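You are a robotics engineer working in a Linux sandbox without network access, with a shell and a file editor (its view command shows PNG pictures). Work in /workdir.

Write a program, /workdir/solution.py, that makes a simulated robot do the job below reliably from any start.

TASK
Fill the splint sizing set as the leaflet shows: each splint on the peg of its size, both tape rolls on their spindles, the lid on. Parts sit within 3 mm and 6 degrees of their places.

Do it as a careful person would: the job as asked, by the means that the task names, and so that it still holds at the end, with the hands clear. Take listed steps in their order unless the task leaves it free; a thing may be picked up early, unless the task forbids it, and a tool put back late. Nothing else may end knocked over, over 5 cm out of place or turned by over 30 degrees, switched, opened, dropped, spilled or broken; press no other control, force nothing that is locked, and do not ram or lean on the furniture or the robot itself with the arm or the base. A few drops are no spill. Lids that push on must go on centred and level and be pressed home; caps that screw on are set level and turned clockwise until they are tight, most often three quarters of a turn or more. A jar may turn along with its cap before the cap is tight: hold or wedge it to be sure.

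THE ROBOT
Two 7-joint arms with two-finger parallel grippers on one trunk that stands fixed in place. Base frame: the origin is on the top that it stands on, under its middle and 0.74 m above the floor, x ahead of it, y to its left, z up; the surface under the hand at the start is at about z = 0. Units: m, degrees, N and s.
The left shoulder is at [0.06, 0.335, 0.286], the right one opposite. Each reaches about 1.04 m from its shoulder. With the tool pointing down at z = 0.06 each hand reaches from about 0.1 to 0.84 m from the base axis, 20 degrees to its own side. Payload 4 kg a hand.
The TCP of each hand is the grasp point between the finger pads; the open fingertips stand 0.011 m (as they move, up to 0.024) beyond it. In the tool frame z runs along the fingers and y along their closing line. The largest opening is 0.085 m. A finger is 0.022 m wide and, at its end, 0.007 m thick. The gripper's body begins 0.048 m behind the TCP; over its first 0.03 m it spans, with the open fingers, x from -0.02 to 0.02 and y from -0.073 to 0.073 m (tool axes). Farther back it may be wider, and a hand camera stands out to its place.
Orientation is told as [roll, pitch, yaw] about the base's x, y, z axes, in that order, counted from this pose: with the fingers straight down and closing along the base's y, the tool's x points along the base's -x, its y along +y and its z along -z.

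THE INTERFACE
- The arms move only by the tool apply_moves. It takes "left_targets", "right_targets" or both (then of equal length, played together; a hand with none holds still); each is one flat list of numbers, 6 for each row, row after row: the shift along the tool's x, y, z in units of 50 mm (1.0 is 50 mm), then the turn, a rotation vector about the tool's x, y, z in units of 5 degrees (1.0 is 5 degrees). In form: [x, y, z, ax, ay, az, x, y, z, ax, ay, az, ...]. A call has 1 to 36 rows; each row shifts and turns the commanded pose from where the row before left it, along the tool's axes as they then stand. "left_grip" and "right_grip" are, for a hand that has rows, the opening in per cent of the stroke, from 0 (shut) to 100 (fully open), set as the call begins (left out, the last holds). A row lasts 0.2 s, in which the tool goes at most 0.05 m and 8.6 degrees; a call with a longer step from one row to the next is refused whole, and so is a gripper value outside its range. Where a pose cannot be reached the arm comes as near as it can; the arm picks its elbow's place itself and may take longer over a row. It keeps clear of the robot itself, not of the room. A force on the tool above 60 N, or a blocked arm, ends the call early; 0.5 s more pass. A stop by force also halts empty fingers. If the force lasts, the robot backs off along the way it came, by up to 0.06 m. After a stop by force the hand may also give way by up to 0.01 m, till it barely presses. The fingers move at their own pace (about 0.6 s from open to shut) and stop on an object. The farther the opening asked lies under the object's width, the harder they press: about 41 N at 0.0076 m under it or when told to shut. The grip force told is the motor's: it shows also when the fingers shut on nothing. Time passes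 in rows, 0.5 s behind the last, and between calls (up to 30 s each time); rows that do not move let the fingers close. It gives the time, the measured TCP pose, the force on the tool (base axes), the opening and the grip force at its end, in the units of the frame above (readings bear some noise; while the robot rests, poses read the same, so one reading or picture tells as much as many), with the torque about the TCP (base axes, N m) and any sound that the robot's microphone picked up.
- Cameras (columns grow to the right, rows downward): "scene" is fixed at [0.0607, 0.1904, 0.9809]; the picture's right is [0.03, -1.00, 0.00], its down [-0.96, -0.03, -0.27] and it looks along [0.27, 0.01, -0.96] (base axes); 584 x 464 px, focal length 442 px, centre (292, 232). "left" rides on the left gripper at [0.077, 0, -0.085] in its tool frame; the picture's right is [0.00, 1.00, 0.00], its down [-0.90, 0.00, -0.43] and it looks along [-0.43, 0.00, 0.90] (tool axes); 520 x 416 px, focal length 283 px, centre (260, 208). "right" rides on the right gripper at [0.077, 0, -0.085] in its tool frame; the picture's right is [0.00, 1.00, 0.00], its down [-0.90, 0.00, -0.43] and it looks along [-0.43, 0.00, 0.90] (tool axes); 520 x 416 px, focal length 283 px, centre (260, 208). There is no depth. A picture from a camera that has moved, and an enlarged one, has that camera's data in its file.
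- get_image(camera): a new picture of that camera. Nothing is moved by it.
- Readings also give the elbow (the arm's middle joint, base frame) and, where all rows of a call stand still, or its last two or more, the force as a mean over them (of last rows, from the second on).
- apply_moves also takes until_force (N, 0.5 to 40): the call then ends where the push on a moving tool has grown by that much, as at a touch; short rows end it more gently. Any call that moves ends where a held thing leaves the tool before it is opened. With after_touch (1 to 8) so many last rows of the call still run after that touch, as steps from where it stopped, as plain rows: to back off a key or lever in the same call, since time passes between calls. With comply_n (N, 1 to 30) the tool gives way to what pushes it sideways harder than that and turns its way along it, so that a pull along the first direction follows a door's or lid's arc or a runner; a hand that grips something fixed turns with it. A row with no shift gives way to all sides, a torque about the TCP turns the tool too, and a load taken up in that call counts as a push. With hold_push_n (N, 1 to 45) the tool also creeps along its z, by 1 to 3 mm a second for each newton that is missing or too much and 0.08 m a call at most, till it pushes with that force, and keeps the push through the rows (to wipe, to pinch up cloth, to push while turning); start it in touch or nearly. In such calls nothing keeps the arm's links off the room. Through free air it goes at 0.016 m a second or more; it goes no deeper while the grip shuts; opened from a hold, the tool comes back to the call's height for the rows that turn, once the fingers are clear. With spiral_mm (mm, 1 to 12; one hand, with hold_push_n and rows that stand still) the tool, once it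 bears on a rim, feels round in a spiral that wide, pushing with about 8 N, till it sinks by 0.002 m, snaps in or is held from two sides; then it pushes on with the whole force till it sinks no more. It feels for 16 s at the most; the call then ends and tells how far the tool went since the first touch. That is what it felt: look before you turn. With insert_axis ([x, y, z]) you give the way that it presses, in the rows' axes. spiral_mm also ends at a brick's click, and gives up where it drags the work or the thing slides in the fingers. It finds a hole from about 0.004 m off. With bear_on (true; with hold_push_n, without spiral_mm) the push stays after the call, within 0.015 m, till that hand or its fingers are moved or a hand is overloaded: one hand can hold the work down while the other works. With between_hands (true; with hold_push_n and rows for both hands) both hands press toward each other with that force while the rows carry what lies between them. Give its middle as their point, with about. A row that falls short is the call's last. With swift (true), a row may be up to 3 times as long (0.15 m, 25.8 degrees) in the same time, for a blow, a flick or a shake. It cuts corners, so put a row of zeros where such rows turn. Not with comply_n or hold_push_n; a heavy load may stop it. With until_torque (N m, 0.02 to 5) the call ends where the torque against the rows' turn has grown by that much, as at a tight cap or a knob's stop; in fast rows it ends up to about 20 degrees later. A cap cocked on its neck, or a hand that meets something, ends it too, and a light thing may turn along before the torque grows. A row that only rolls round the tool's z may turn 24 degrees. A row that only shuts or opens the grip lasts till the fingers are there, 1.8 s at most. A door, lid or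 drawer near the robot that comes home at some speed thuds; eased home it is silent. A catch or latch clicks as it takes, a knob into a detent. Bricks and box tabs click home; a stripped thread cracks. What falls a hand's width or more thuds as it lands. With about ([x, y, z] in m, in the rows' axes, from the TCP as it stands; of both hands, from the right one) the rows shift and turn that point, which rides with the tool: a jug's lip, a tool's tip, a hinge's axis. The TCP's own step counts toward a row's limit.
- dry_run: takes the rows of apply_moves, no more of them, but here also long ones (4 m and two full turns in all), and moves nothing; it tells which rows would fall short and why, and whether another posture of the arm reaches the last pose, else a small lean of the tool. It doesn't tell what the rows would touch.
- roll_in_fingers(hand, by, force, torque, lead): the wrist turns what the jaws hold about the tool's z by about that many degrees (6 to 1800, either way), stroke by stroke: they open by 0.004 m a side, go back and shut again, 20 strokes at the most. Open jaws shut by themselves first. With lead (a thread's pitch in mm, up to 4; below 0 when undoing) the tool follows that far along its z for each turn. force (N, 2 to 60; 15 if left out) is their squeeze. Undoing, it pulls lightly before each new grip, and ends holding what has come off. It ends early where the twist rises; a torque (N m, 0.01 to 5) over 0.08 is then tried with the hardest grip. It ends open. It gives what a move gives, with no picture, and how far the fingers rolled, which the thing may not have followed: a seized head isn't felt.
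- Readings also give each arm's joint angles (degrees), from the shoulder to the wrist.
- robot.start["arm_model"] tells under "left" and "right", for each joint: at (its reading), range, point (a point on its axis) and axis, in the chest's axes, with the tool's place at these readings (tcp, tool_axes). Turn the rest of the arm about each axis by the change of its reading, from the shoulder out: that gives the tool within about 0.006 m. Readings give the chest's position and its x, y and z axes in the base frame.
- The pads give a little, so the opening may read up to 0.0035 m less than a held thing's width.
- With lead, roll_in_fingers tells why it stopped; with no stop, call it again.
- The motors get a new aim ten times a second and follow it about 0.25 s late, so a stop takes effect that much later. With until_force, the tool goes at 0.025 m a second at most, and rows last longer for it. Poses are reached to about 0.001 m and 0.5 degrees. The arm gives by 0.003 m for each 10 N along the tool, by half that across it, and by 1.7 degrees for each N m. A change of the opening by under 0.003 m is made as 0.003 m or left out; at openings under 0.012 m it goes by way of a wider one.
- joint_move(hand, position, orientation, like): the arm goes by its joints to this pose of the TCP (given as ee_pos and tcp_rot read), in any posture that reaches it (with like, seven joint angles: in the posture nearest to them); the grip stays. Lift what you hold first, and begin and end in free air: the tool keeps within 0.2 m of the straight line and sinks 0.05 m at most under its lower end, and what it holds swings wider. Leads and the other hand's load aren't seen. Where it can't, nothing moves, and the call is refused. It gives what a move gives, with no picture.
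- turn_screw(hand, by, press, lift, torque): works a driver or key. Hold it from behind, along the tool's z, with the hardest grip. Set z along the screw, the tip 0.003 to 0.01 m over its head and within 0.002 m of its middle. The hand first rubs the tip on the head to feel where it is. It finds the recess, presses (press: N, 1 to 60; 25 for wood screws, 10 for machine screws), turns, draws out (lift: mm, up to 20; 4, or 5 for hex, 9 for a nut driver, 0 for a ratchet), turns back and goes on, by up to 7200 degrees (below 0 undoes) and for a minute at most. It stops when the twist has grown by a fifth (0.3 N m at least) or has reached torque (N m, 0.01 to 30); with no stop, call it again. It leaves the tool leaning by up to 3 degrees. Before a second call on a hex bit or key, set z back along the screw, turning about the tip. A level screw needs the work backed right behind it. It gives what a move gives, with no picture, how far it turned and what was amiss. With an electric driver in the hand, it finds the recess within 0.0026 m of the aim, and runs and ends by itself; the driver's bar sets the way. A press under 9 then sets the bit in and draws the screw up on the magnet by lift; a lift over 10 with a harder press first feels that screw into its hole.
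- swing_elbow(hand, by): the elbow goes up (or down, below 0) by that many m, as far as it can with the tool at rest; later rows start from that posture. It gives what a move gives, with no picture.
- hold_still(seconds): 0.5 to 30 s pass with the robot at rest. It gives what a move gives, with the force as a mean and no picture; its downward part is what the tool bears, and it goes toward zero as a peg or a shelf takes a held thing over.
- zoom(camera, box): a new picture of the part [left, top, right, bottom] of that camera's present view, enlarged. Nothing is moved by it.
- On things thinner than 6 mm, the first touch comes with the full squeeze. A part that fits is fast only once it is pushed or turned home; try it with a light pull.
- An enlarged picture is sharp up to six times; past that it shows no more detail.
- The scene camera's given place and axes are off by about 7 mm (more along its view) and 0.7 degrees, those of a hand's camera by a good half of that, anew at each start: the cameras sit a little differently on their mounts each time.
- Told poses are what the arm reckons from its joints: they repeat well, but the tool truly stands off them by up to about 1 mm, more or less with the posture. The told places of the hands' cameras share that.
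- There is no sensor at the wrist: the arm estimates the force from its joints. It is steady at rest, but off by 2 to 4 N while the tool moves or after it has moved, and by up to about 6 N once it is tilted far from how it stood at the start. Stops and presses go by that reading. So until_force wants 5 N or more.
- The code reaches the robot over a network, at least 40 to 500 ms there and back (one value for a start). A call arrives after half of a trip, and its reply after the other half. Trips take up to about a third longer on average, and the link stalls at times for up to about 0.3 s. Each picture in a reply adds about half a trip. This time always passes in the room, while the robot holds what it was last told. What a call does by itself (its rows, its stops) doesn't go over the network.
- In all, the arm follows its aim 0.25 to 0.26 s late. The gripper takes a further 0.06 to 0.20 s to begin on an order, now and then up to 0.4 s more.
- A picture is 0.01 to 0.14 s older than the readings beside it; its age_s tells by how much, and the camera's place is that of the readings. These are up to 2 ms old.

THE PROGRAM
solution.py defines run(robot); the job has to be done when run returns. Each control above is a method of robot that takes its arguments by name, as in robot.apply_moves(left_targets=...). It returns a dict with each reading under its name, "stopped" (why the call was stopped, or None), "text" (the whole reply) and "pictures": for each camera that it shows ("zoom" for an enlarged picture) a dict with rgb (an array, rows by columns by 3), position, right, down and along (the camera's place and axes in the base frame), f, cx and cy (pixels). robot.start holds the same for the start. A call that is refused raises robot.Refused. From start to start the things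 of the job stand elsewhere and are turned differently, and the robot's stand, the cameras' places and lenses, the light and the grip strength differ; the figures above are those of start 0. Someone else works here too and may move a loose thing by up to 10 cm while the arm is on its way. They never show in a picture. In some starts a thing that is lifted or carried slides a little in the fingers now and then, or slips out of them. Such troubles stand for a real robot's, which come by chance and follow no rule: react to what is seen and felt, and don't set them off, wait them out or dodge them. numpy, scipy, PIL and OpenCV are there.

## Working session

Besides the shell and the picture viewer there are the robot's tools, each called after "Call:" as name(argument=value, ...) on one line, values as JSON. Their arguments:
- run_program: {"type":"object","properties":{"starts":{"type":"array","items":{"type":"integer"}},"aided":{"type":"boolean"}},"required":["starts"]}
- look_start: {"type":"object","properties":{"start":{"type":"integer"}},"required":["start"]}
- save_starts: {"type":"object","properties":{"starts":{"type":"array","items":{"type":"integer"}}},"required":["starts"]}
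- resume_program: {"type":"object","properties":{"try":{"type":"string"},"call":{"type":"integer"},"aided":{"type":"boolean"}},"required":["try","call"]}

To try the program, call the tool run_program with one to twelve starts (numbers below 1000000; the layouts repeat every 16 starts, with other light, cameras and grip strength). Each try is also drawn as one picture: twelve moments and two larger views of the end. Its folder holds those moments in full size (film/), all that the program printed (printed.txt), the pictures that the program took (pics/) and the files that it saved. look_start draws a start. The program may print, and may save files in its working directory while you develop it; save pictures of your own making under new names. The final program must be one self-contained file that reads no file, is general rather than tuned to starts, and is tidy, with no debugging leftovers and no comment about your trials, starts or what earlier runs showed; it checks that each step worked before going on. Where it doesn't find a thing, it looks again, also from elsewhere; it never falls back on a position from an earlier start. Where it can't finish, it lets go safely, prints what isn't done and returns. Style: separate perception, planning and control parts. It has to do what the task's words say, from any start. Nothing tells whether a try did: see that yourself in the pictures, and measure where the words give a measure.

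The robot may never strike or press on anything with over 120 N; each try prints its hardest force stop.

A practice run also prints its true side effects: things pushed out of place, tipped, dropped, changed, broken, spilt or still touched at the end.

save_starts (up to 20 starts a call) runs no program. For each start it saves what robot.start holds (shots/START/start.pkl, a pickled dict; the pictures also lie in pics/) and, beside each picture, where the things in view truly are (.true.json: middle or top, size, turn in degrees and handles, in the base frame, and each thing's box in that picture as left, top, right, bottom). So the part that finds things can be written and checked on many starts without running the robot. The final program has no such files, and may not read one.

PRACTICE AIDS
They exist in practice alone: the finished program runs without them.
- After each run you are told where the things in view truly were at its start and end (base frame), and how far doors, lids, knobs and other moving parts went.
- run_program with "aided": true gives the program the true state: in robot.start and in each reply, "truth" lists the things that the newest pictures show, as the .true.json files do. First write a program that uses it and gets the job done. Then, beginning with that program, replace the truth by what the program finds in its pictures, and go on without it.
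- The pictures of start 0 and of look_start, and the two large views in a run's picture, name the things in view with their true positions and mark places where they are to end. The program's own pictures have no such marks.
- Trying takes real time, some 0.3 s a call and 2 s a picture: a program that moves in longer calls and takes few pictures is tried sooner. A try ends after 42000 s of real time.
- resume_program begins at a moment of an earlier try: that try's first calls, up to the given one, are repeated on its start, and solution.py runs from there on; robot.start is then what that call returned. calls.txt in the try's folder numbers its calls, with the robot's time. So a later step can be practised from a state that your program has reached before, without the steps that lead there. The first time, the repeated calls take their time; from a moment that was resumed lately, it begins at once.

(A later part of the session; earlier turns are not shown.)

```bash
cd /workdir && sed -n 1,420p src/2_perception.py
```

```text
# ======================================================================================
# PERCEPTION
# ======================================================================================

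# Colours are measured against the green table, which takes out each camera's cast and gain:
# name -> ranges of (hue, hue tolerance, least and most saturation, least and most log brightness).
TABLE_TINT = np.array([-0.19, -0.11])
COLOURS = {
    "red": [(-4, 21, 0.45, 9, -9, 9)], "orange": [(-48, 18, 0.5, 9, -9, 9)],
    "yellow": [(-83, 16, 0.55, 9, -9, 9)], "green": [(-145, 22, 0.47, 9, -9, 9)],
    "blue": [(127, 22, 0.42, 9, -9, 9)], "purple": [(62, 28, 0.33, 9, -9, 9)],
    "black": [(0, 180, 0, 0.17, -9, -0.6)],
    "white": [(0, 180, 0, 0.11, -0.7, 9), (-88, 26, 0, 0.19, -0.7, 9)],
    "tape": [(-60, 48, 0.08, 0.45, -1.4, 9)], "navy": [(110, 22, 0.16, 0.62, -9, -0.2)],
    "plate": [(0, 180, 0, 0.11, -0.7, 9)], "skin": [(-42, 28, 0.12, 0.42, -0.8, 9)],
    "glass": [(165, 35, 0.06, 0.26, -0.7, 0.5)], "table": [(-148, 22, 0.12, 0.4, -9, 9)],
    "paper": [(0, 180, 0, 0.13, -0.55, 9)], "carton": [(-66, 14, 0.33, 0.85, -1.2, 9)],
}


def log_colour(rgb):
    """Log ratios of red and of blue to green, and log of green."""
    log = np.log(rgb + 4)
    return np.stack([log[..., 0] - log[..., 1], log[..., 2] - log[..., 1], log[..., 1]], -1)


class Camera:
    """What has been learnt of one camera: how it sits on its mount, and the table's colour."""

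    def __init__(self):
        self.mount = np.eye(4)
        self.calibrated = False
        self.table = np.array([-0.19, -0.15, 5.0])

    def learn_table(self, views):
        pixels = np.concatenate([log_colour(view.smooth[::4, ::4]).reshape(-1, 3) for view in views])
        green = pixels[(pixels[:, 0] + pixels[:, 1] < -0.2) & (pixels[:, 0] < -0.04) & (pixels[:, 2] > 4)]
        if len(green) > 200:
            self.table = np.median(green, 0)


def camera_pose(picture):
    pose = frame(picture["position"])
    axes = np.column_stack([picture["right"], picture["down"], picture["along"]])
    pose[:3, :3] = Rotation.from_matrix(axes).as_matrix()
    return pose


class View:
    """One picture with its camera's geometry and the robot's own parts that hide some of it."""

    def __init__(self, picture, camera, told, robot_solids=()):
        self.camera, self.told = camera, told
        self.robot_solids = list(robot_solids)
        self.smooth = cv2.GaussianBlur(np.asarray(picture["rgb"], np.float32), (0, 0), 0.8)
        self.size = np.array(self.smooth.shape[1::-1])
        self.focal = picture["f"]
        self.centre = np.array([picture["cx"], picture["cy"]]) - 0.5

    @property
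    def pose(self):
        return self.told @ self.camera.mount

    @property
    def eye(self):
        return self.pose[:3, 3]

    def local(self, points):
        pose = self.pose
        return (np.asarray(points) - pose[:3, 3]) @ pose[:3, :3]

    def project(self, points):
        local = self.local(points)
        return self.centre + self.focal * local[..., :2] / np.maximum(local[..., 2:], 0.004)

    def ray(self, pixel):
        ray = self.pose[:3, :3] @ np.append((pixel - self.centre) / self.focal, 1)
        return ray / np.linalg.norm(ray)

    def on_level(self, pixel, height):
        """Where a pixel's ray meets a level plane, or None if it does not."""
        ray = self.ray(pixel)
        return self.eye + ray * (height - self.eye[2]) / ray[2] if ray[2] < -0.15 else None

    def scale(self, point):
        """Pixels to the metre at a point."""
        return self.focal / max(self.local(point)[2], 0.02)

    def contains(self, pixels, border=0):
        return ((pixels >= border) & (pixels <= self.size - 1 - border)).all(-1)

    def sample(self, image, pixels):
        flat = pixels.reshape(-1, 2).clip(-10, 5000).astype(np.float32)
        padded = np.resize(flat, (len(flat) // 512 + 1, 512, 2))
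        values = cv2.remap(image, padded, None, cv2.INTER_LINEAR, borderMode=cv2.BORDER_REPLICATE)
        return values.reshape(-1, *image.shape[2:])[:len(flat)].reshape(pixels.shape[:-1] + image.shape[2:])

    def outline(self, solid, near=0.01):
        """A solid's outline in pixels, without what lies behind the camera."""
        local = self.local(solid.points)
        front, back = local[local[:, 2] >= near], local[local[:, 2] < near]
        if not len(front):
            return np.full((1, 2), -100, np.float32)
        shares = (front[:, None, 2:] - near) / (front[:, None, 2:] - back[:, 2:])
        local = np.concatenate([front, (front[:, None] + shares * (back - front[:, None])).reshape(-1, 3)])
        return cv2.convexHull((self.centre + self.focal * local[:, :2] / local[:, 2:]).astype(np.float32))[:, 0]

    def cover(self, solids, grow=0):
        """Mask of the pixels that the solids cover."""
        mask, (width, height) = np.zeros(self.size[::-1], np.uint8), self.size
        frame_corners = np.float32([(-20, -20), (width + 20, -20), (width + 20, height + 20), (-20, height + 20)])
        for outline in map(self.outline, solids):
            if np.abs(outline).max() > 3000:
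                outline = cv2.intersectConvexConvex(outline, frame_corners)[1]
            if outline is not None:
                cv2.fillConvexPoly(mask, np.round(outline).astype(np.int32), 1)
        return cv2.dilate(mask, np.ones((2 * grow + 1,) * 2, np.uint8)) if grow else mask

    def robot_mask(self):
        return self.cover(self.robot_solids, 2 if self.camera.calibrated else 8)

    @cached_property
    def tint(self):
        """Hue, saturation and log brightness of every pixel."""
        colour = log_colour(self.smooth) - self.camera.table.astype(np.float32)
        a, b = colour[..., 0] + TABLE_TINT[0], colour[..., 1] + TABLE_TINT[1]
        return np.degrees(np.arctan2(b, a)), np.hypot(a, b), colour[..., 2]

    def colour_mask(self, name):
        hue, saturation, level = self.tint
        if name == "print":
            patch = np.ones((15, 15), np.uint8)
            sheet = cv2.morphologyEx(self.colour_mask("paper"), cv2.MORPH_CLOSE, patch, iterations=2)
            return sheet * cv2.dilate(sheet * (cv2.morphologyEx(level, cv2.MORPH_BLACKHAT, patch) > 0.3), patch)
        return np.any([(np.abs(wrap(hue - centre)) <= tolerance) & (saturation >= weak) & (saturation <= strong)
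                       & (level >= dark) & (level <= bright)
                       for centre, tolerance, weak, strong, dark, bright in COLOURS[name]], 0).astype(np.float32)

    @cached_property
    def gradients(self):
        return [cv2.Sobel(self.smooth, cv2.CV_32F, *order, ksize=1) / 2 for order in ((1, 0), (0, 1))]

    @cached_property
    def edge_floor(self):
        """Least slope that counts as an edge and not as grain."""
        return max(1.5, 2.5 * np.median(np.linalg.norm(self.gradients[0][::3, ::3], axis=-1)))

    def slope(self, pixels, normals):
        dx, dy = (self.sample(gradient, pixels) for gradient in self.gradients)
        return np.linalg.norm(dx * normals[..., :1] + dy * normals[..., 1:], axis=-1)

    def find_edges(self, pixels, normals, reach):
        """Offset along each normal to the clearest edge nearby, and whether there is one."""
        steps = np.arange(-reach - 0.5, reach + 0.75, 0.5)
        slope = self.slope(pixels[:, None] + steps[:, None] * normals[:, None], normals[:, None])
        before, middle, after = slope[:, :-2], slope[:, 1:-1], slope[:, 2:]
        peaks = (middle >= before) & (middle >= after) & (middle > self.edge_floor)
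        merit = peaks * np.sqrt(middle) * np.exp(-0.5 * (steps[1:-1] / reach) ** 2)
        rows, best = np.arange(len(pixels)), merit.argmax(1)
        a, b, c = before[rows, best], middle[rows, best], after[rows, best]
        fine = np.clip(0.5 * (a - c) / np.minimum(a - 2 * b + c, -1e-6), -1, 1)
        return steps[1:-1][best] + 0.5 * fine, peaks.any(1)

    def best_shift(self, pixels, normals, reach):
        """The shift of a whole outline that lays it best on the picture's edges."""
        steps = np.linspace(-reach, reach, 2 * int(min(reach / 1.2, 20)) + 1)
        shifts = np.stack(np.meshgrid(steps, steps), -1).reshape(-1, 2)
        every = max(1, len(pixels) // 120)
        slope = self.slope(pixels[::every] + shifts[:, None], normals[::every])
        return shifts[np.minimum(slope, 5 * self.edge_floor).mean(1).argmax()]


def bearing(view, point):
    """The side from which a view shows a point."""
    x, y, _ = view.eye - point
    return np.degrees(np.arctan2(y, x))


# ---- fitting a shape's outline to the edges in pictures --------------------------------

@dataclass
class Fit:
    pose: np.ndarray
    support: float
    seen: float


def outline_samples(view, solids, hidden, see_through=False):
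    """Visible points on the solids' outlines, their normals in the picture, and the share seen."""
    points, normals, total = [np.zeros((0, 3))], [np.zeros((0, 2))], 0
    ranges = [np.linalg.norm(solid.points.mean(0) - view.eye) for solid in solids]
    large = [np.ptp(solid.points, axis=0).max() > 0.1 for solid in solids]
    order = sorted(range(len(solids)), key=lambda k: (
        large[k], -solids[k].points[:, 2].mean() if large[k] else ranges[k] - solids[k].flat))
    hidden = hidden.copy()
    for solid in (solids[k] for k in order):
        if view.local(solid.points)[:, 2].min() < 0.01:
            continue
        pixels = view.project(solid.points)
        first = cv2.convexHull(pixels.astype(np.float32), returnPoints=False)[:, 0]
        second = np.roll(first, -1)
        sides = pixels[second] - pixels[first]
        lengths = np.linalg.norm(sides, axis=1) + 1e-9
        ends = np.concatenate([[0], np.cumsum(lengths)])
        along = np.arange(0, ends[-1] - 1e-6, np.clip(ends[-1] / 60, 1.5, 5))
        side = np.searchsorted(ends, along, "right") - 1
        share = ((along - ends[side]) / lengths[side])[:, None]
        spots = solid.points[first[side]] * (1 - share) + solid.points[second[side]] * share
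        pixels = view.project(spots)
        visible = view.contains(pixels, 4) & (view.sample(hidden, pixels) == 0)
        total += len(spots)
        points.append(spots[visible])
        normals.append((sides[side, ::-1] * (1, -1) / lengths[side, None])[visible])
        if not solid.flat and not see_through:
            hidden |= view.cover([solid], 2)
    points = np.concatenate(points)
    return points, np.concatenate(normals), len(points) / max(total, 1)


def nearer(view, solids, point):
    """Those of the solids that could hide something at a point."""
    lines = point + np.linspace(0.02, 1, 60)[:, None] * (view.eye - point)
    return [solid for solid in solids
            if (gaps := solid.distance(lines, 0.2)).argmin() > 0 or gaps[0] < 0]


def fit_outline(views, shape, pose, shift, turn, reach, blockers=(), axes=None, search=0.0, slack=0.25 * MM):
    """Refines a pose. `shift` and `turn` are how far it may be off along and about `axes`,
    `reach` is how far edges are sought at first, and `search` how far the whole outline.
    The fit's support is the share of the outline that has an edge within `slack`."""
    axes = np.eye(3) if axes is None else axes
    middle = np.concatenate([solid.points for solid in shape]).mean(0)
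    spread = np.concatenate([np.broadcast_to(shift, 3), np.radians(np.broadcast_to(turn, 3))]) + 1e-7
    masks = [view.robot_mask() | view.cover(nearer(view, blockers, carry(pose, middle)), 3) for view in views]
    total, support, seen = np.zeros(6), 0.0, 0.0
    stages = [None] * bool(search) + [1.0, 1.0, 0.6, 0.4, 0.25, 0.15, 0.0, 0.0]
    for stage in stages:
        pivot, solids = carry(pose, middle), placed(shape, pose)
        rows, offsets, widths, shares = [], [], [], []
        for view, mask in zip(views, masks):
            points, normals, share = outline_samples(view, solids, mask)
            shares.append(share)
            if len(points) < 8:
                continue
            pixels, local = view.project(points), view.local(points)
            width = max(2.5, (stage or 0) * reach * view.scale(pivot))
            if stage is None:
                offset = normals @ view.best_shift(pixels, normals, max(3, search * view.scale(pivot)))
            else:
                offset, found = view.find_edges(pixels, normals, width)
                offset = np.where(found, offset, np.nan)
            depth = local[:, 2:]
            pull = np.hstack([normals, -(normals * local[:, :2]).sum(1, keepdims=True) / depth])
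            pull = (view.focal / depth * pull) @ view.pose[:3, :3].T
            rows.append(np.hstack([pull @ axes, np.cross(points - pivot, pull) @ axes]))
            offsets.append(offset)
            widths.append(np.full(len(points), width))
        if not rows:
            return Fit(pose, 0.0, 0.0)
        rows, offsets, widths = np.concatenate(rows), np.concatenate(offsets), np.concatenate(widths)
        found = ~np.isnan(offsets)
        step = robust_step(rows[found], offsets[found], widths[found] / 4, total, spread)
        total += step
        pose = frame(pivot) @ twist(axes @ step[:3], axes @ step[3:]) @ frame(-pivot) @ pose
        near = np.clip(slack * max(view.scale(pivot) for view in views), 1.0, 6 * slack / MM)
        support = np.count_nonzero(np.abs(offsets[found] - rows[found] @ step) < near) / len(offsets)
        seen = max(shares)
    return Fit(pose, support, seen)


def robust_step(rows, offsets, widths, so_far, spread):
    """Least-squares step that discounts stray edges and is drawn back to the first guess."""
    step, prior = np.zeros(6), 1 / spread ** 2
    for ease in (4, 2, 1, 1, 1):
        weights = 1 / (1 + ((offsets - rows @ step) / (ease * widths)) ** 2) ** 2
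        step = np.linalg.solve((rows.T * weights) @ rows + np.diag(prior),
                               (rows.T * weights) @ offsets - prior * so_far)
    return step


def fit_stand(views, world, guess=None, reach=3 * MM, search=0.0, free=False, blockers=()):
    """The stand's pose; `free` lets its height and tilt take up an uncalibrated camera's error."""
    guess = world.stand if guess is None else guess
    level = frame((*guess[:2, 3], 0), yaw_of(guess))
    on_it = [part for part in world.parts if part.seated and part.kind != "lid"]
    shape = [BASE_SHAPE, PLATE_SHAPE] + [post for k, post in enumerate(POST_SHAPES)
                                         if all(part.post != k for part in on_it)]
    shape += [part.shape[0].at(part.seat) for part in on_it]
    shift, turn = ((0.02, 0.02, 4 * MM), (0.5, 0.5, 5)) if free else ((0.02, 0.02, 0.1 * MM), (0.02, 0.02, 5))
    others = world.fixtures() + world.part_solids(without=on_it + [world.lid]) + list(blockers)
    return fit_outline(views, shape, level, shift, turn, reach, others, search=search)


def calibrate_mount(camera, views, poses):
    """Finds the mount that makes several views of the stand agree; returns the stand's pose."""
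    marks = np.array([(x, y, z) for x in (-0.1, 0.1) for y in (-0.05, 0.05) for z in (0.02, 0.05)])
    measured = [view.local(carry(pose, marks)) for view, pose in zip(views, poses)]
    first = frame((*poses[0][:2, 3], 0), yaw_of(poses[0]))

    def unpack(x):
        return twist(x[:3], x[3:6]), first @ frame((x[6], x[7], 0), np.degrees(x[8]))

    def misfit(x):
        mount, stand = unpack(x)
        errors = [carry(view.told @ mount, local) - carry(stand, marks) for view, local in zip(views, measured)]
        return np.concatenate([np.ravel(errors) / (0.4 * MM), x[:3] / (3 * MM), x[3:6] / np.radians(0.3)])

    camera.mount, stand = unpack(least_squares(misfit, np.zeros(9), x_scale=0.001).x)
    camera.calibrated = True
    return stand


# ---- finding the large things: colour votes of all views on a grid over the table ----------

class Votes:
    """For each cell of the table and a height, the share of views that see a colour there."""
    CELL = 5 * MM
    CORNER = np.array([-0.3, -0.7])
    COUNT = (280, 320)

    def __init__(self, views):
        self.views = views
        self.open = [1 - view.robot_mask().astype(np.float32) for view in views]
        self.masks, self.maps = {}, {}

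    def place(self, index):
        return self.CORNER + self.CELL * np.array(np.unravel_index(index, self.COUNT))

    def level(self, colour, height):
        if colour not in self.masks:
            self.masks[colour] = [np.dstack([view.colour_mask(colour) * free, free])
                                  for view, free in zip(self.views, self.open)]
        if (colour, height) not in self.maps:
            cells = np.moveaxis(np.indices(self.COUNT), 0, -1) * self.CELL + self.CORNER
            points = np.dstack([cells, np.full(self.COUNT, height)])
            tally = np.zeros(self.COUNT + (2,), np.float32)
            for view, mask in zip(self.views, self.masks[colour]):
                pixels = view.project(points)
                steep = view.eye[2] - height > 0.45 * np.linalg.norm(cells - view.eye[:2], axis=-1)
                tally += view.sample(mask, pixels) * (view.contains(pixels) & steep)[..., None]
            self.maps[colour, height] = tally[..., 0] / (tally[..., 1] + 0.3)
        return self.maps[colour, height]

    def search(self, marks, period):
        """Best level pose for marks (x, y, z in mm, colour, weight), and its score."""
        pad, best = 60, (-np.inf, None)
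        maps = {key: np.pad(self.level(key[0], key[1] * MM), pad) for key in {(m[3], m[2]) for m in marks}}
        spots = np.array([(m[0], m[1], 0) for m in marks]) * MM
        for yaw in range(0, period, 3):
            score = np.zeros(self.COUNT, np.float32)
            cells = np.round(carry(frame(yaw=yaw), spots)[:, :2] / self.CELL).astype(int) + pad
            for (i, j), (_, _, z, colour, weight) in zip(cells, marks):
                score += weight * maps[colour, z][i:i + self.COUNT[0], j:j + self.COUNT[1]]
            if score.max() > best[0]:
                best = score.max(), frame((*self.place(score.argmax()), 0), yaw)
        return best[1], best[0] / sum(max(m[4], 0) for m in marks)

    def bare_table(self):
        """Points with nothing but table round them."""
        bare = ndimage.minimum_filter(ndimage.uniform_filter(self.level("table", 0.0), 13), 9) > 0.4
        cells = np.argwhere(bare[::6, ::6]) * 6
        return np.c_[self.CORNER + cells * self.CELL, np.zeros(len(cells))]

    def cartons(self):
        """Boxes round the large patches of cardboard."""
        labels, count = ndimage.label(ndimage.binary_opening(self.level("carton", 0.07) > 0.7, np.ones((9, 9))))
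        boxes = []
        for k in range(1, count + 1):
            corners = cv2.boxPoints(cv2.minAreaRect(np.argwhere(labels == k).astype(np.float32)))
            corners = self.CORNER + corners * self.CELL
            boxes.append(Solid([(x, y, z) for x, y in corners for z in (0, 0.135)]))
        return boxes


def border(half_x, half_y, spacing):
    xs = np.linspace(-half_x, half_x, round(2 * half_x / spacing) + 1)
    ys = np.linspace(-half_y, half_y, round(2 * half_y / spacing) + 1)
    return [(x, y) for x in xs for y in (-half_y, half_y)] + [(x, y) for x in (-half_x, half_x) for y in ys[1:-1]]


def stand_marks(world):
    marks = [(x, y, 22, "plate", 1) for x, y in border(117, 53, 26)]
    marks += [(x, y, 22, "plate", -1) for x, y in border(131, 67, 28)]
    for part in world.parts[:-1]:
        x, y = part.seat[:2, 3] / MM
        if part.seated:
            marks.append((x, y, 44, part.colour, 2))
        else:
            marks.append((x, y, 44, "skin", 3 if part.kind == "splint" else -3))
    return marks


def lid_marks():
    marks = [(x, 0, 85, "navy", 5) for x in range(-28, 29, 8)]
    marks += [(x, y, 85, "navy", -2) for x, y in border(46, 20, 20)]
    return marks + [(x, y, 70, "glass", 0.7) for x, y in border(115, 50, 35)]


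def find_leaflet(votes, world):
    """The pose at which the leaflet's face covers the most print and the least else."""
    known, merits = world.stand_solids() + world.part_solids(), []
    for view in votes.views:
        merit = np.maximum(2 * view.colour_mask("print"), 1.1 * view.colour_mask("paper")) - 1
        merits.append((merit * (1 - (view.robot_mask() | view.cover(known, 4))))[::4, ::4])

    def pose(x):
        return frame((x[0], x[1], 0), 300 * x[2])

    def loss(x):
        face, total = LEAFLET_FACE.at(pose(x)), 0.0
        for view, merit in zip(votes.views, merits):
            corners = np.round(view.outline(face) / 4).astype(np.int32)
            total -= (merit * cv2.fillConvexPoly(np.zeros(merit.shape, np.uint8), corners, 1)).sum()
        return total

    density = ndimage.uniform_filter(votes.level("print", LEAFLET_RISE * MM / 2), 45)
    middle = votes.place(density.argmax())
    simplices = [np.append(middle, yaw / 300) + 0.06 * np.eye(4, 3) for yaw in range(0, 360, 45)]
    best = min((minimize(loss, simplex[-1], method="Nelder-Mead",
                         options={"initial_simplex": simplex, "xatol": 2 * MM, "fatol": np.inf})
```

```bash
cd /workdir && sed -n 420,790p src/2_perception.py
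```

```text
                         options={"initial_simplex": simplex, "xatol": 2 * MM, "fatol": np.inf})
                for simplex in simplices), key=lambda result: result.fun)
    if best.fun > -1000:
        return None
    leaflet = pose(best.x)
    for reach in (10 * MM, 6 * MM):
        leaflet = fit_outline(votes.views, [LEAFLET_FACE], leaflet, (0.02, 0.02, 0.1 * MM), (0.02, 0.02, 6), reach,
                              known + TRUNK).pose
    return frame((*leaflet[:2, 3], 0), yaw_of(leaflet))


def find_stand(votes, world):
    pose, score = votes.search(stand_marks(world), 360)
    return pose if score > 0.35 else None


def find_lid(votes):
    pose, score = votes.search(lid_marks(), 180)
    return pose if score > 0.35 else None


def fit_lid(views, world, guess, reach=3 * MM, search=0.0, free=False):
    """The lid's pose: first from its dark handle, then with its faint walls as well."""
    shift, turn = ((0.02, 0.02, 0.01), (5, 5, 5)) if free else ((0.02, 0.02, 0.1 * MM), (0.02, 0.02, 5))
    handle = fit_outline(views, LID_SHAPE[1:], guess, shift, turn, reach, search=search)
    whole = fit_outline(views, LID_SHAPE, handle.pose, shift, turn, (3 if free else 1.5) * MM, world.fixtures())
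    return Fit(whole.pose, handle.support, handle.seen)


# ---- finding parts by their colour ----------------------------------------------------------

@dataclass
class Patch:
    """A patch of one colour in a view, and the point that it shows if its height is as expected."""
    view: View
    outline: np.ndarray
    pixel: np.ndarray
    point: np.ndarray

    def misses(self, point):
        """How far the patch's line of sight passes from a point."""
        return np.linalg.norm(np.cross(point - self.view.eye, self.view.ray(self.pixel)))


@dataclass
class Sighting:
    pose: np.ndarray
    middle: np.ndarray
    score: float


def accounted_for(view, part, world, anywhere):
    """Mask of what is known not to be the part; `anywhere` leaves room for its lying on the stand."""
    solids = world.fixtures()
    if not anywhere or part.colour == "white":
        solids += world.stand_solids()
    if part.colour in ("black", "blue") and world.lid.pose is not None:
        solids.append(world.lid.body.at(world.lid.pose))
    solids += [other.body.at(world.seat_of(other)) for other in world.parts[:-1]
               if other.seated and other is not part and (other.colour == part.colour or not anywhere)]
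    return view.robot_mask() | view.cover(solids, 2)


def centroid(outline):
    moments = cv2.moments(outline)
    return np.array([moments["m10"], moments["m01"]]) / max(moments["m00"], 1e-9)


def patches(view, part, mask, height):
    """Those patches of a mask that are about as large as the part would be at a height."""
    mask = cv2.morphologyEx(mask, cv2.MORPH_CLOSE, np.ones((3, 3)))
    if part.kind == "lid":
        mask = cv2.morphologyEx(mask, cv2.MORPH_OPEN, np.ones((int(0.009 * view.focal / view.eye[2]) | 1,) * 2))
    narrow, _, long = np.sort(np.ptp(part.body.points, axis=0))
    found = []
    for contour in cv2.findContours(mask.astype(np.uint8), cv2.RETR_EXTERNAL, cv2.CHAIN_APPROX_SIMPLE)[0]:
        outline = cv2.convexHull(contour)[:, 0].astype(np.float32)
        if (area := cv2.contourArea(outline)) < 6:
            continue
        point = view.on_level(pixel := centroid(outline), height)
        if point is not None and np.linalg.norm(point - view.eye) < 2.6:
            if 0.2 < area / (view.scale(point) ** 2 * narrow * long) < 7:
                found.append(Patch(view, outline, pixel, point))
    return found


def twins(part, world):
    """Where the other parts of the same colour are."""
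    return [carry(world.pose_of(other), other.centre) for other in world.parts
            if other is not part and other.colour == part.colour and other.pose is not None]


def stray_patches(view, part, world, height):
    """Patches that might be the part, however it lies and on whatever."""
    mask = view.colour_mask(part.colour) * (1 - accounted_for(view, part, world, anywhere=True))
    return [patch for patch in patches(view, part, mask, height)
            if all(patch.misses(twin) > 0.015 for twin in twins(part, world))]


def match_outline(patch, part, mask, unknown):
    """Slides a standing part's silhouette over a patch: colour inside counts, colour round it against."""
    view, pose = patch.view, frame(patch.point * (1, 1, 0))
    outline = view.outline(part.body.at(pose)) - view.project(patch.point)
    rim = max(2, int(3 * MM * view.scale(patch.point)))
    half = int(min(np.abs(outline).max(), 300)) + rim + 1
    inside = np.zeros((2 * half + 1,) * 2, np.uint8)
    cv2.fillConvexPoly(inside, np.round(outline + half).astype(np.int32), 1)
    ring = cv2.dilate(inside, cv2.getStructuringElement(cv2.MORPH_ELLIPSE, (2 * rim + 1,) * 2)) - inside
    kernel = (inside / inside.sum() - ring / ring.sum()).astype(np.float32)
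    (left, top), (right, bottom) = patch.outline.min(0).astype(int), patch.outline.max(0).astype(int)
    field = np.pad(mask + 0.3 * unknown.astype(np.float32), half, constant_values=0.3)
    field = field[top:bottom + 2 * half + 1, left:right + 2 * half + 1]
    _, score, _, corner = cv2.minMaxLoc(cv2.matchTemplate(field, kernel, cv2.TM_CCORR))
    best = view.on_level(np.add(corner, (left, top)), patch.point[2])
    if best is None:
        return Sighting(pose, patch.point, 0.0)
    return Sighting(frame(best * (1, 1, 0)), best, score / (0.7 if part.kind == "roll" else 1))


def standing_round(view, part, world):
    """Yields where a view shows a splint or roll standing on the table, by its colour and its edges."""
    unknown = accounted_for(view, part, world, anywhere=False)
    mask = view.colour_mask(part.colour) * (1 - unknown)
    matches = [match_outline(patch, part, mask, unknown) for patch in patches(view, part, mask, part.centre[2])]
    for match in sorted(matches, key=lambda match: -match.score)[:5]:
        if match.score < 0.35:
            break
        fit = fit_outline([view], [part.body], match.pose, (0.01, 0.01, 1 * MM), 0.01, 2 * MM)
        if fit.support >= 0.5 and fit.seen >= 0.4:
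            middle = carry(fit.pose, part.centre)
            sharpness = min(1.0, view.scale(middle) * part.width / 20)
            yield Sighting(frame(middle * (1, 1, 0), part.yaw), middle, match.score * fit.support * sharpness)


def standing_lid(view, lid, world):
    """Yields where a view shows the lid standing on the table, by its handle."""
    for patch in stray_patches(view, lid, world, lid.centre[2]):
        guess = max((frame(patch.point * (1, 1, 0), lid.yaw + turn) for turn in range(-90, 90, 5)),
                    key=lambda pose: overlap([patch], lid, pose))
        if apart(guess, world.stand) < 0.11 or overlap([patch], lid, guess) < 0.65:
            continue
        if (fit := fit_lid([view], world, guess)).support > 0.9:
            middle = carry(fit.pose, lid.centre)
            yield Sighting(fit.pose, middle, fit.support * min(1.0, view.scale(middle) / 700))


def standing(views, part, world):
    """Where a part may stand on the table, the likeliest first."""
    finder, merged = standing_lid if part.kind == "lid" else standing_round, []
    for match in sorted((match for view in views for match in finder(view, part, world)), key=lambda m: -m.score):
        same = [other for other in merged if np.linalg.norm(other.middle - match.middle) < 0.03]
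        if same:
            same[0].score += match.score
        elif all(np.linalg.norm(match.middle - twin) > 0.03 for twin in twins(part, world)):
            merged.append(match)
    return sorted(merged, key=lambda match: -match.score)


def track_parts(view, world, skip=None):
    """Brings the places of the parts that stand on the table up to date from one picture."""
    for part in world.parts:
        if part is skip or part.seated or (part.pose is not None and not part.on_table):
            continue
        for match in standing([view], part, world):
            moved = np.inf if part.pose is None else apart(match.pose, part.pose)
            close = np.linalg.norm(match.middle - view.eye) < 0.45
            if close and (moved < 0.025 or match.score > 0.6 and not 0.15 < moved < np.inf):
                part.pose = match.pose
                break


# ---- measuring a part from close by ---------------------------------------------------------

SOFT_EDGE = 0.4 * MM        # the sheen on a round wall blurs its outline


def fit_resting(view, part, world):
    """Refines where a splint or roll rests, at the height and tilt that it has, unless it is on its head."""
    turn = (0.01, 0.01, 10 if 25 < tilt_of(part.pose) < 155 else 0.01)
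    others = world.solids(without=[part, world.lid])

    def fit_from(guess):
        fit = fit_outline([view], part.shape, guess, (0.01, 0.01, 0.1 * MM), turn, 2 * MM, others,
                          search=6 * MM, slack=SOFT_EDGE)
        fit.pose[2, 3] = guess[2, 3]
        return fit

    fit = fit_from(part.pose)
    if part.kind == "splint" and part.on_table and fit.support < 0.85:
        on_head = fit_from(part.turned_over(part.pose))
        if on_head.support > max(0.8, fit.support + 0.15):
            return on_head
    return fit


def fit_on_post(view, part, world):
    """How a splint or roll sits on its post; a small rise is put down to the camera."""
    others = world.part_solids(without=[part, world.lid])
    guess = frame(world.seat_of(part)[:3, 3], part.yaw)
    facing = frame(yaw=bearing(view, guess[:3, 3]))[:3, :3]
    fit = fit_outline([view], part.shape, guess, (0.01 * MM, 2 * MM, 0.01), 0.01, 2.5 * MM, others, facing,
                      slack=SOFT_EDGE)
    if fit.pose[2, 3] < guess[2, 3] + SEAT_RISE:
        fit.pose[2, 3] = guess[2, 3]
    return fit


def fit_held(view, part, tool, hold):
    """A held part's pose; it may have slid along the pads and turned between them."""
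    shape, turn = (LID_SHAPE[1:], (0.3, 8, 3)) if part.kind == "lid" else (part.shape, (0.3, 8, 0.3))
    best = Fit(tool @ hold, -1.0, 0.0)
    for across, along in ((0, 0), (0, 5), (0, 11), (0, -5), (6, 3), (-6, 3)):
        guess = tool @ frame((across * MM, 0, along * MM)) @ hold
        fit = fit_outline([view], shape, guess, (5 * MM, 0.5 * MM, 5 * MM), turn, 2 * MM,
                          axes=tool[:3, :3], search=6 * MM)
        if fit.support > best.support + 0.1:
            best = fit
        if best.support > 0.9:
            break
    return best


def overlap(found, part, pose):
    """How well a part's silhouettes match its patches, from 0 to 1."""
    body, total = Solid(carry(pose, part.body.points)), 0.0
    for patch in found:
        outline = patch.view.outline(body)
        shared = cv2.intersectConvexConvex(outline, patch.outline)[0] if len(outline) > 2 else 0.0
        total += shared / (cv2.contourArea(outline) + cv2.contourArea(patch.outline) - shared)
    return total / len(found)


def crossing(found):
    """The point that lies nearest to the rays of patches from several sides."""
    across = [np.eye(3) - np.outer(ray, ray) for ray in (patch.view.ray(patch.pixel) for patch in found)]
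    pull = 1e-4 * np.eye(3)
    return np.linalg.solve(sum(across) + pull,
                           sum(a @ patch.view.eye for a, patch in zip(across, found)) + pull @ found[-1].point)


def aligned(found, part, pose):
    """Shifts a pose until the middles of the part's silhouettes lie on those of its patches."""
    body = Solid(carry(pose, part.body.points))
    expected = [replace(patch, pixel=centroid(patch.view.outline(body))) for patch in found]
    return shifted(pose, crossing(found) - crossing(expected))


def settled(part, pose):
    """A part that seems to rest on the table, on an end or on its side, is taken to do just that."""
    if part.kind == "lid":
        return frame((*pose[:2, 3], 0), yaw_of(pose)) if pose[2, 3] < 4 * MM and tilt_of(pose) < 3 else pose
    if part.kind == "roll" and tilt_of(pose) > 100:
        pose = part.turned_over(pose)
    tilt, (x, y, z) = 90 * round(tilt_of(pose) / 90), carry(pose, part.centre)
    height = (part.width if tilt == 90 else part.height) / 2
    if abs(tilt_of(pose) - tilt) > 17 or z > height + 8 * MM:
        return pose
    if tilt == 90:
        return part.on_its_side((x, y, 0), heading_of(pose), tilt_of(pose))
    return frame((x, y, height), heading_of(pose), tilt) @ frame(-part.centre)


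def fit_fallen(found, views, part, world):
    """The pose of a part that may lie any way and on anything, from its patches and close views."""
    if part.kind == "lid":
        turns = itertools.product(range(0, 180, 10), range(-30, 31, 15), range(-30, 31, 15))
    else:
        pitches = (0, 20, 45, 70, 90) + (110, 135, 180) * (part.kind == "splint")
        turns = [(yaw, pitch, 0) for pitch in pitches for yaw in range(0, 360, 15 if pitch % 180 else 360)]
    poses = [aligned(found, part, twist(crossing(found), turn) @ frame(-part.centre))
             for turn in Rotation.from_euler("ZYX", list(turns), degrees=True).as_rotvec()]
    others, fits, tried = world.solids(without=[part, world.lid]) * (part.kind != "lid"), [], []
    for pose in sorted(poses, key=lambda pose: -overlap(found, part, pose)):
        if len(tried) < 8 and all(pose[:3, 2] @ other[:3, 2] < np.cos(np.radians(20)) for other in tried):
            tried.append(pose)
            pose = fit_outline(views, [part.body], pose, 5 * MM, 15, 4 * MM, others).pose
            if part.kind == "lid":
                pose = fit_lid(views, world, pose, 1.5 * MM, free=True).pose
            pose = settled(part, pose)
            singly = [fit_outline([view], [part.body], pose, (3 * MM, 3 * MM, 0.1 * MM), 0.01, 2 * MM, others,
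                                  search=3 * MM, slack=SOFT_EDGE) for view in views]
            fits.append(Fit(pose, np.mean([fit.support for fit in singly]), max(fit.seen for fit in singly)))
    return max(fits, key=lambda fit: fit.support)


def colour_share(view, part, pose):
    """How much of what is visible of a part's outline has the part's colour."""
    inside = view.cover([part.body.at(pose)])
    inside &= 1 - (view.robot_mask() | view.cover(placed(part.shape[1:2] * (part.kind == "roll"), pose)))
    return view.colour_mask(part.colour)[inside > 0].sum() / (inside.sum() + 1)


def confirm(wide, close, part, world):
    """The part's refined pose if a view and its enlargement show it about where it should be, else None."""
    if part.kind == "lid":
        fit = fit_lid([wide, close], world, part.pose, search=12 * MM, free=not part.on_table)
        needed = 0.9 if part.on_table else 0.7
    elif world.on_stand(part):
        fit, needed = fit_on_post(close, part, world), 0.45
    else:
        fit, needed = fit_resting(close, part, world), 0.5
    if fit.support < needed or fit.seen < 0.3 or colour_share(close, part, fit.pose) < 0.3:
        return None
    return fit.pose


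def spin_scores(view, part, world):
    """For each yaw that a splint may have, degree by degree: how well its window and vents show there."""
    (heights, radii), pose = part.profile, part.pose @ frame(yaw=-part.yaw)
    hidden = view.robot_mask() | view.cover(nearer(view, world.part_solids([part, world.lid]), part.middle), 3)
    image = np.log(view.smooth + 8)
    spins = np.radians(np.arange(360.0))[:, None]

    def read(angles, levels):
        """Colour and visibility of spots on the wall, for every spin."""
        around = spins + angles - np.pi / 2
        radius = np.interp(levels, heights, radii)
        outward = np.stack([np.cos(around), np.sin(around), np.zeros_like(around)], -1)
        points = carry(pose, outward * radius[:, None] + levels[:, None] * UP)
        sight = view.eye - points
        normals = (outward + 0.2 * (levels > heights[1])[:, None] * UP) @ pose[:3, :3].T
        facing = (normals * sight).sum(-1) / np.linalg.norm(sight, axis=-1)
        pixels = view.project(points)
        shown = view.contains(pixels, 2) & (view.sample(hidden, pixels) == 0)
        return view.sample(image, pixels), np.clip((facing - 0.08) / 0.25, 0, 1) * shown

    def window(grow):
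        t = np.radians(np.linspace(-25, 205, 24))
        levels = 0.69 * part.height + ((6.2 + 0.73 * part.post) * MM + grow) * np.sin(t)
        across = ((4.6 + 0.5 * part.post) * MM + grow) * np.cos(t)
        return read(np.arcsin(across / np.interp(levels, heights, radii)), levels)

    def vents(aside):
        angles = np.repeat([-np.pi / 2, np.pi / 2], 3) + aside / radii[0]
        return read(angles, np.tile([8, 16, 24], 2) * MM)

    def evidence(contrast, weight):
        return (weight * (np.tanh(contrast / 0.25) - 0.3)).sum(1)

    score = np.zeros(360)
    for gap in (0.35 * MM, 0.7 * MM):
        (inner, seen_inner), (outer, seen_outer) = window(-gap), window(gap)
        score += 0.5 * evidence(np.abs(outer - inner).max(-1), np.minimum(seen_inner, seen_outer))
    (left, seen_left), (right, seen_right) = vents(-1.9 * MM), vents(1.9 * MM)
    for aside in (-0.7 * MM, 0, 0.7 * MM):
        hole, _ = vents(aside)
        contrast = np.minimum(np.abs(left - hole).max(-1), np.abs(right - hole).max(-1))
        score += evidence(contrast, np.minimum(seen_left, seen_right))
    return score


def best_spin(scores):
    """The spin that the scores single out, or None if they leave it open."""
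    scores = ndimage.gaussian_filter1d(scores, 1.0, mode="wrap")
    best = int(scores.argmax())
    offsets = wrap(np.arange(360.0) - best)
    if scores[best] < 2.0 or scores[best] - scores[np.abs(offsets) > 25].max() < 1.8:
        return None
    weights = np.maximum(scores - 0.8 * scores[best], 0) * (np.abs(offsets) < 10)
    return best + weights @ offsets / weights.sum()
```

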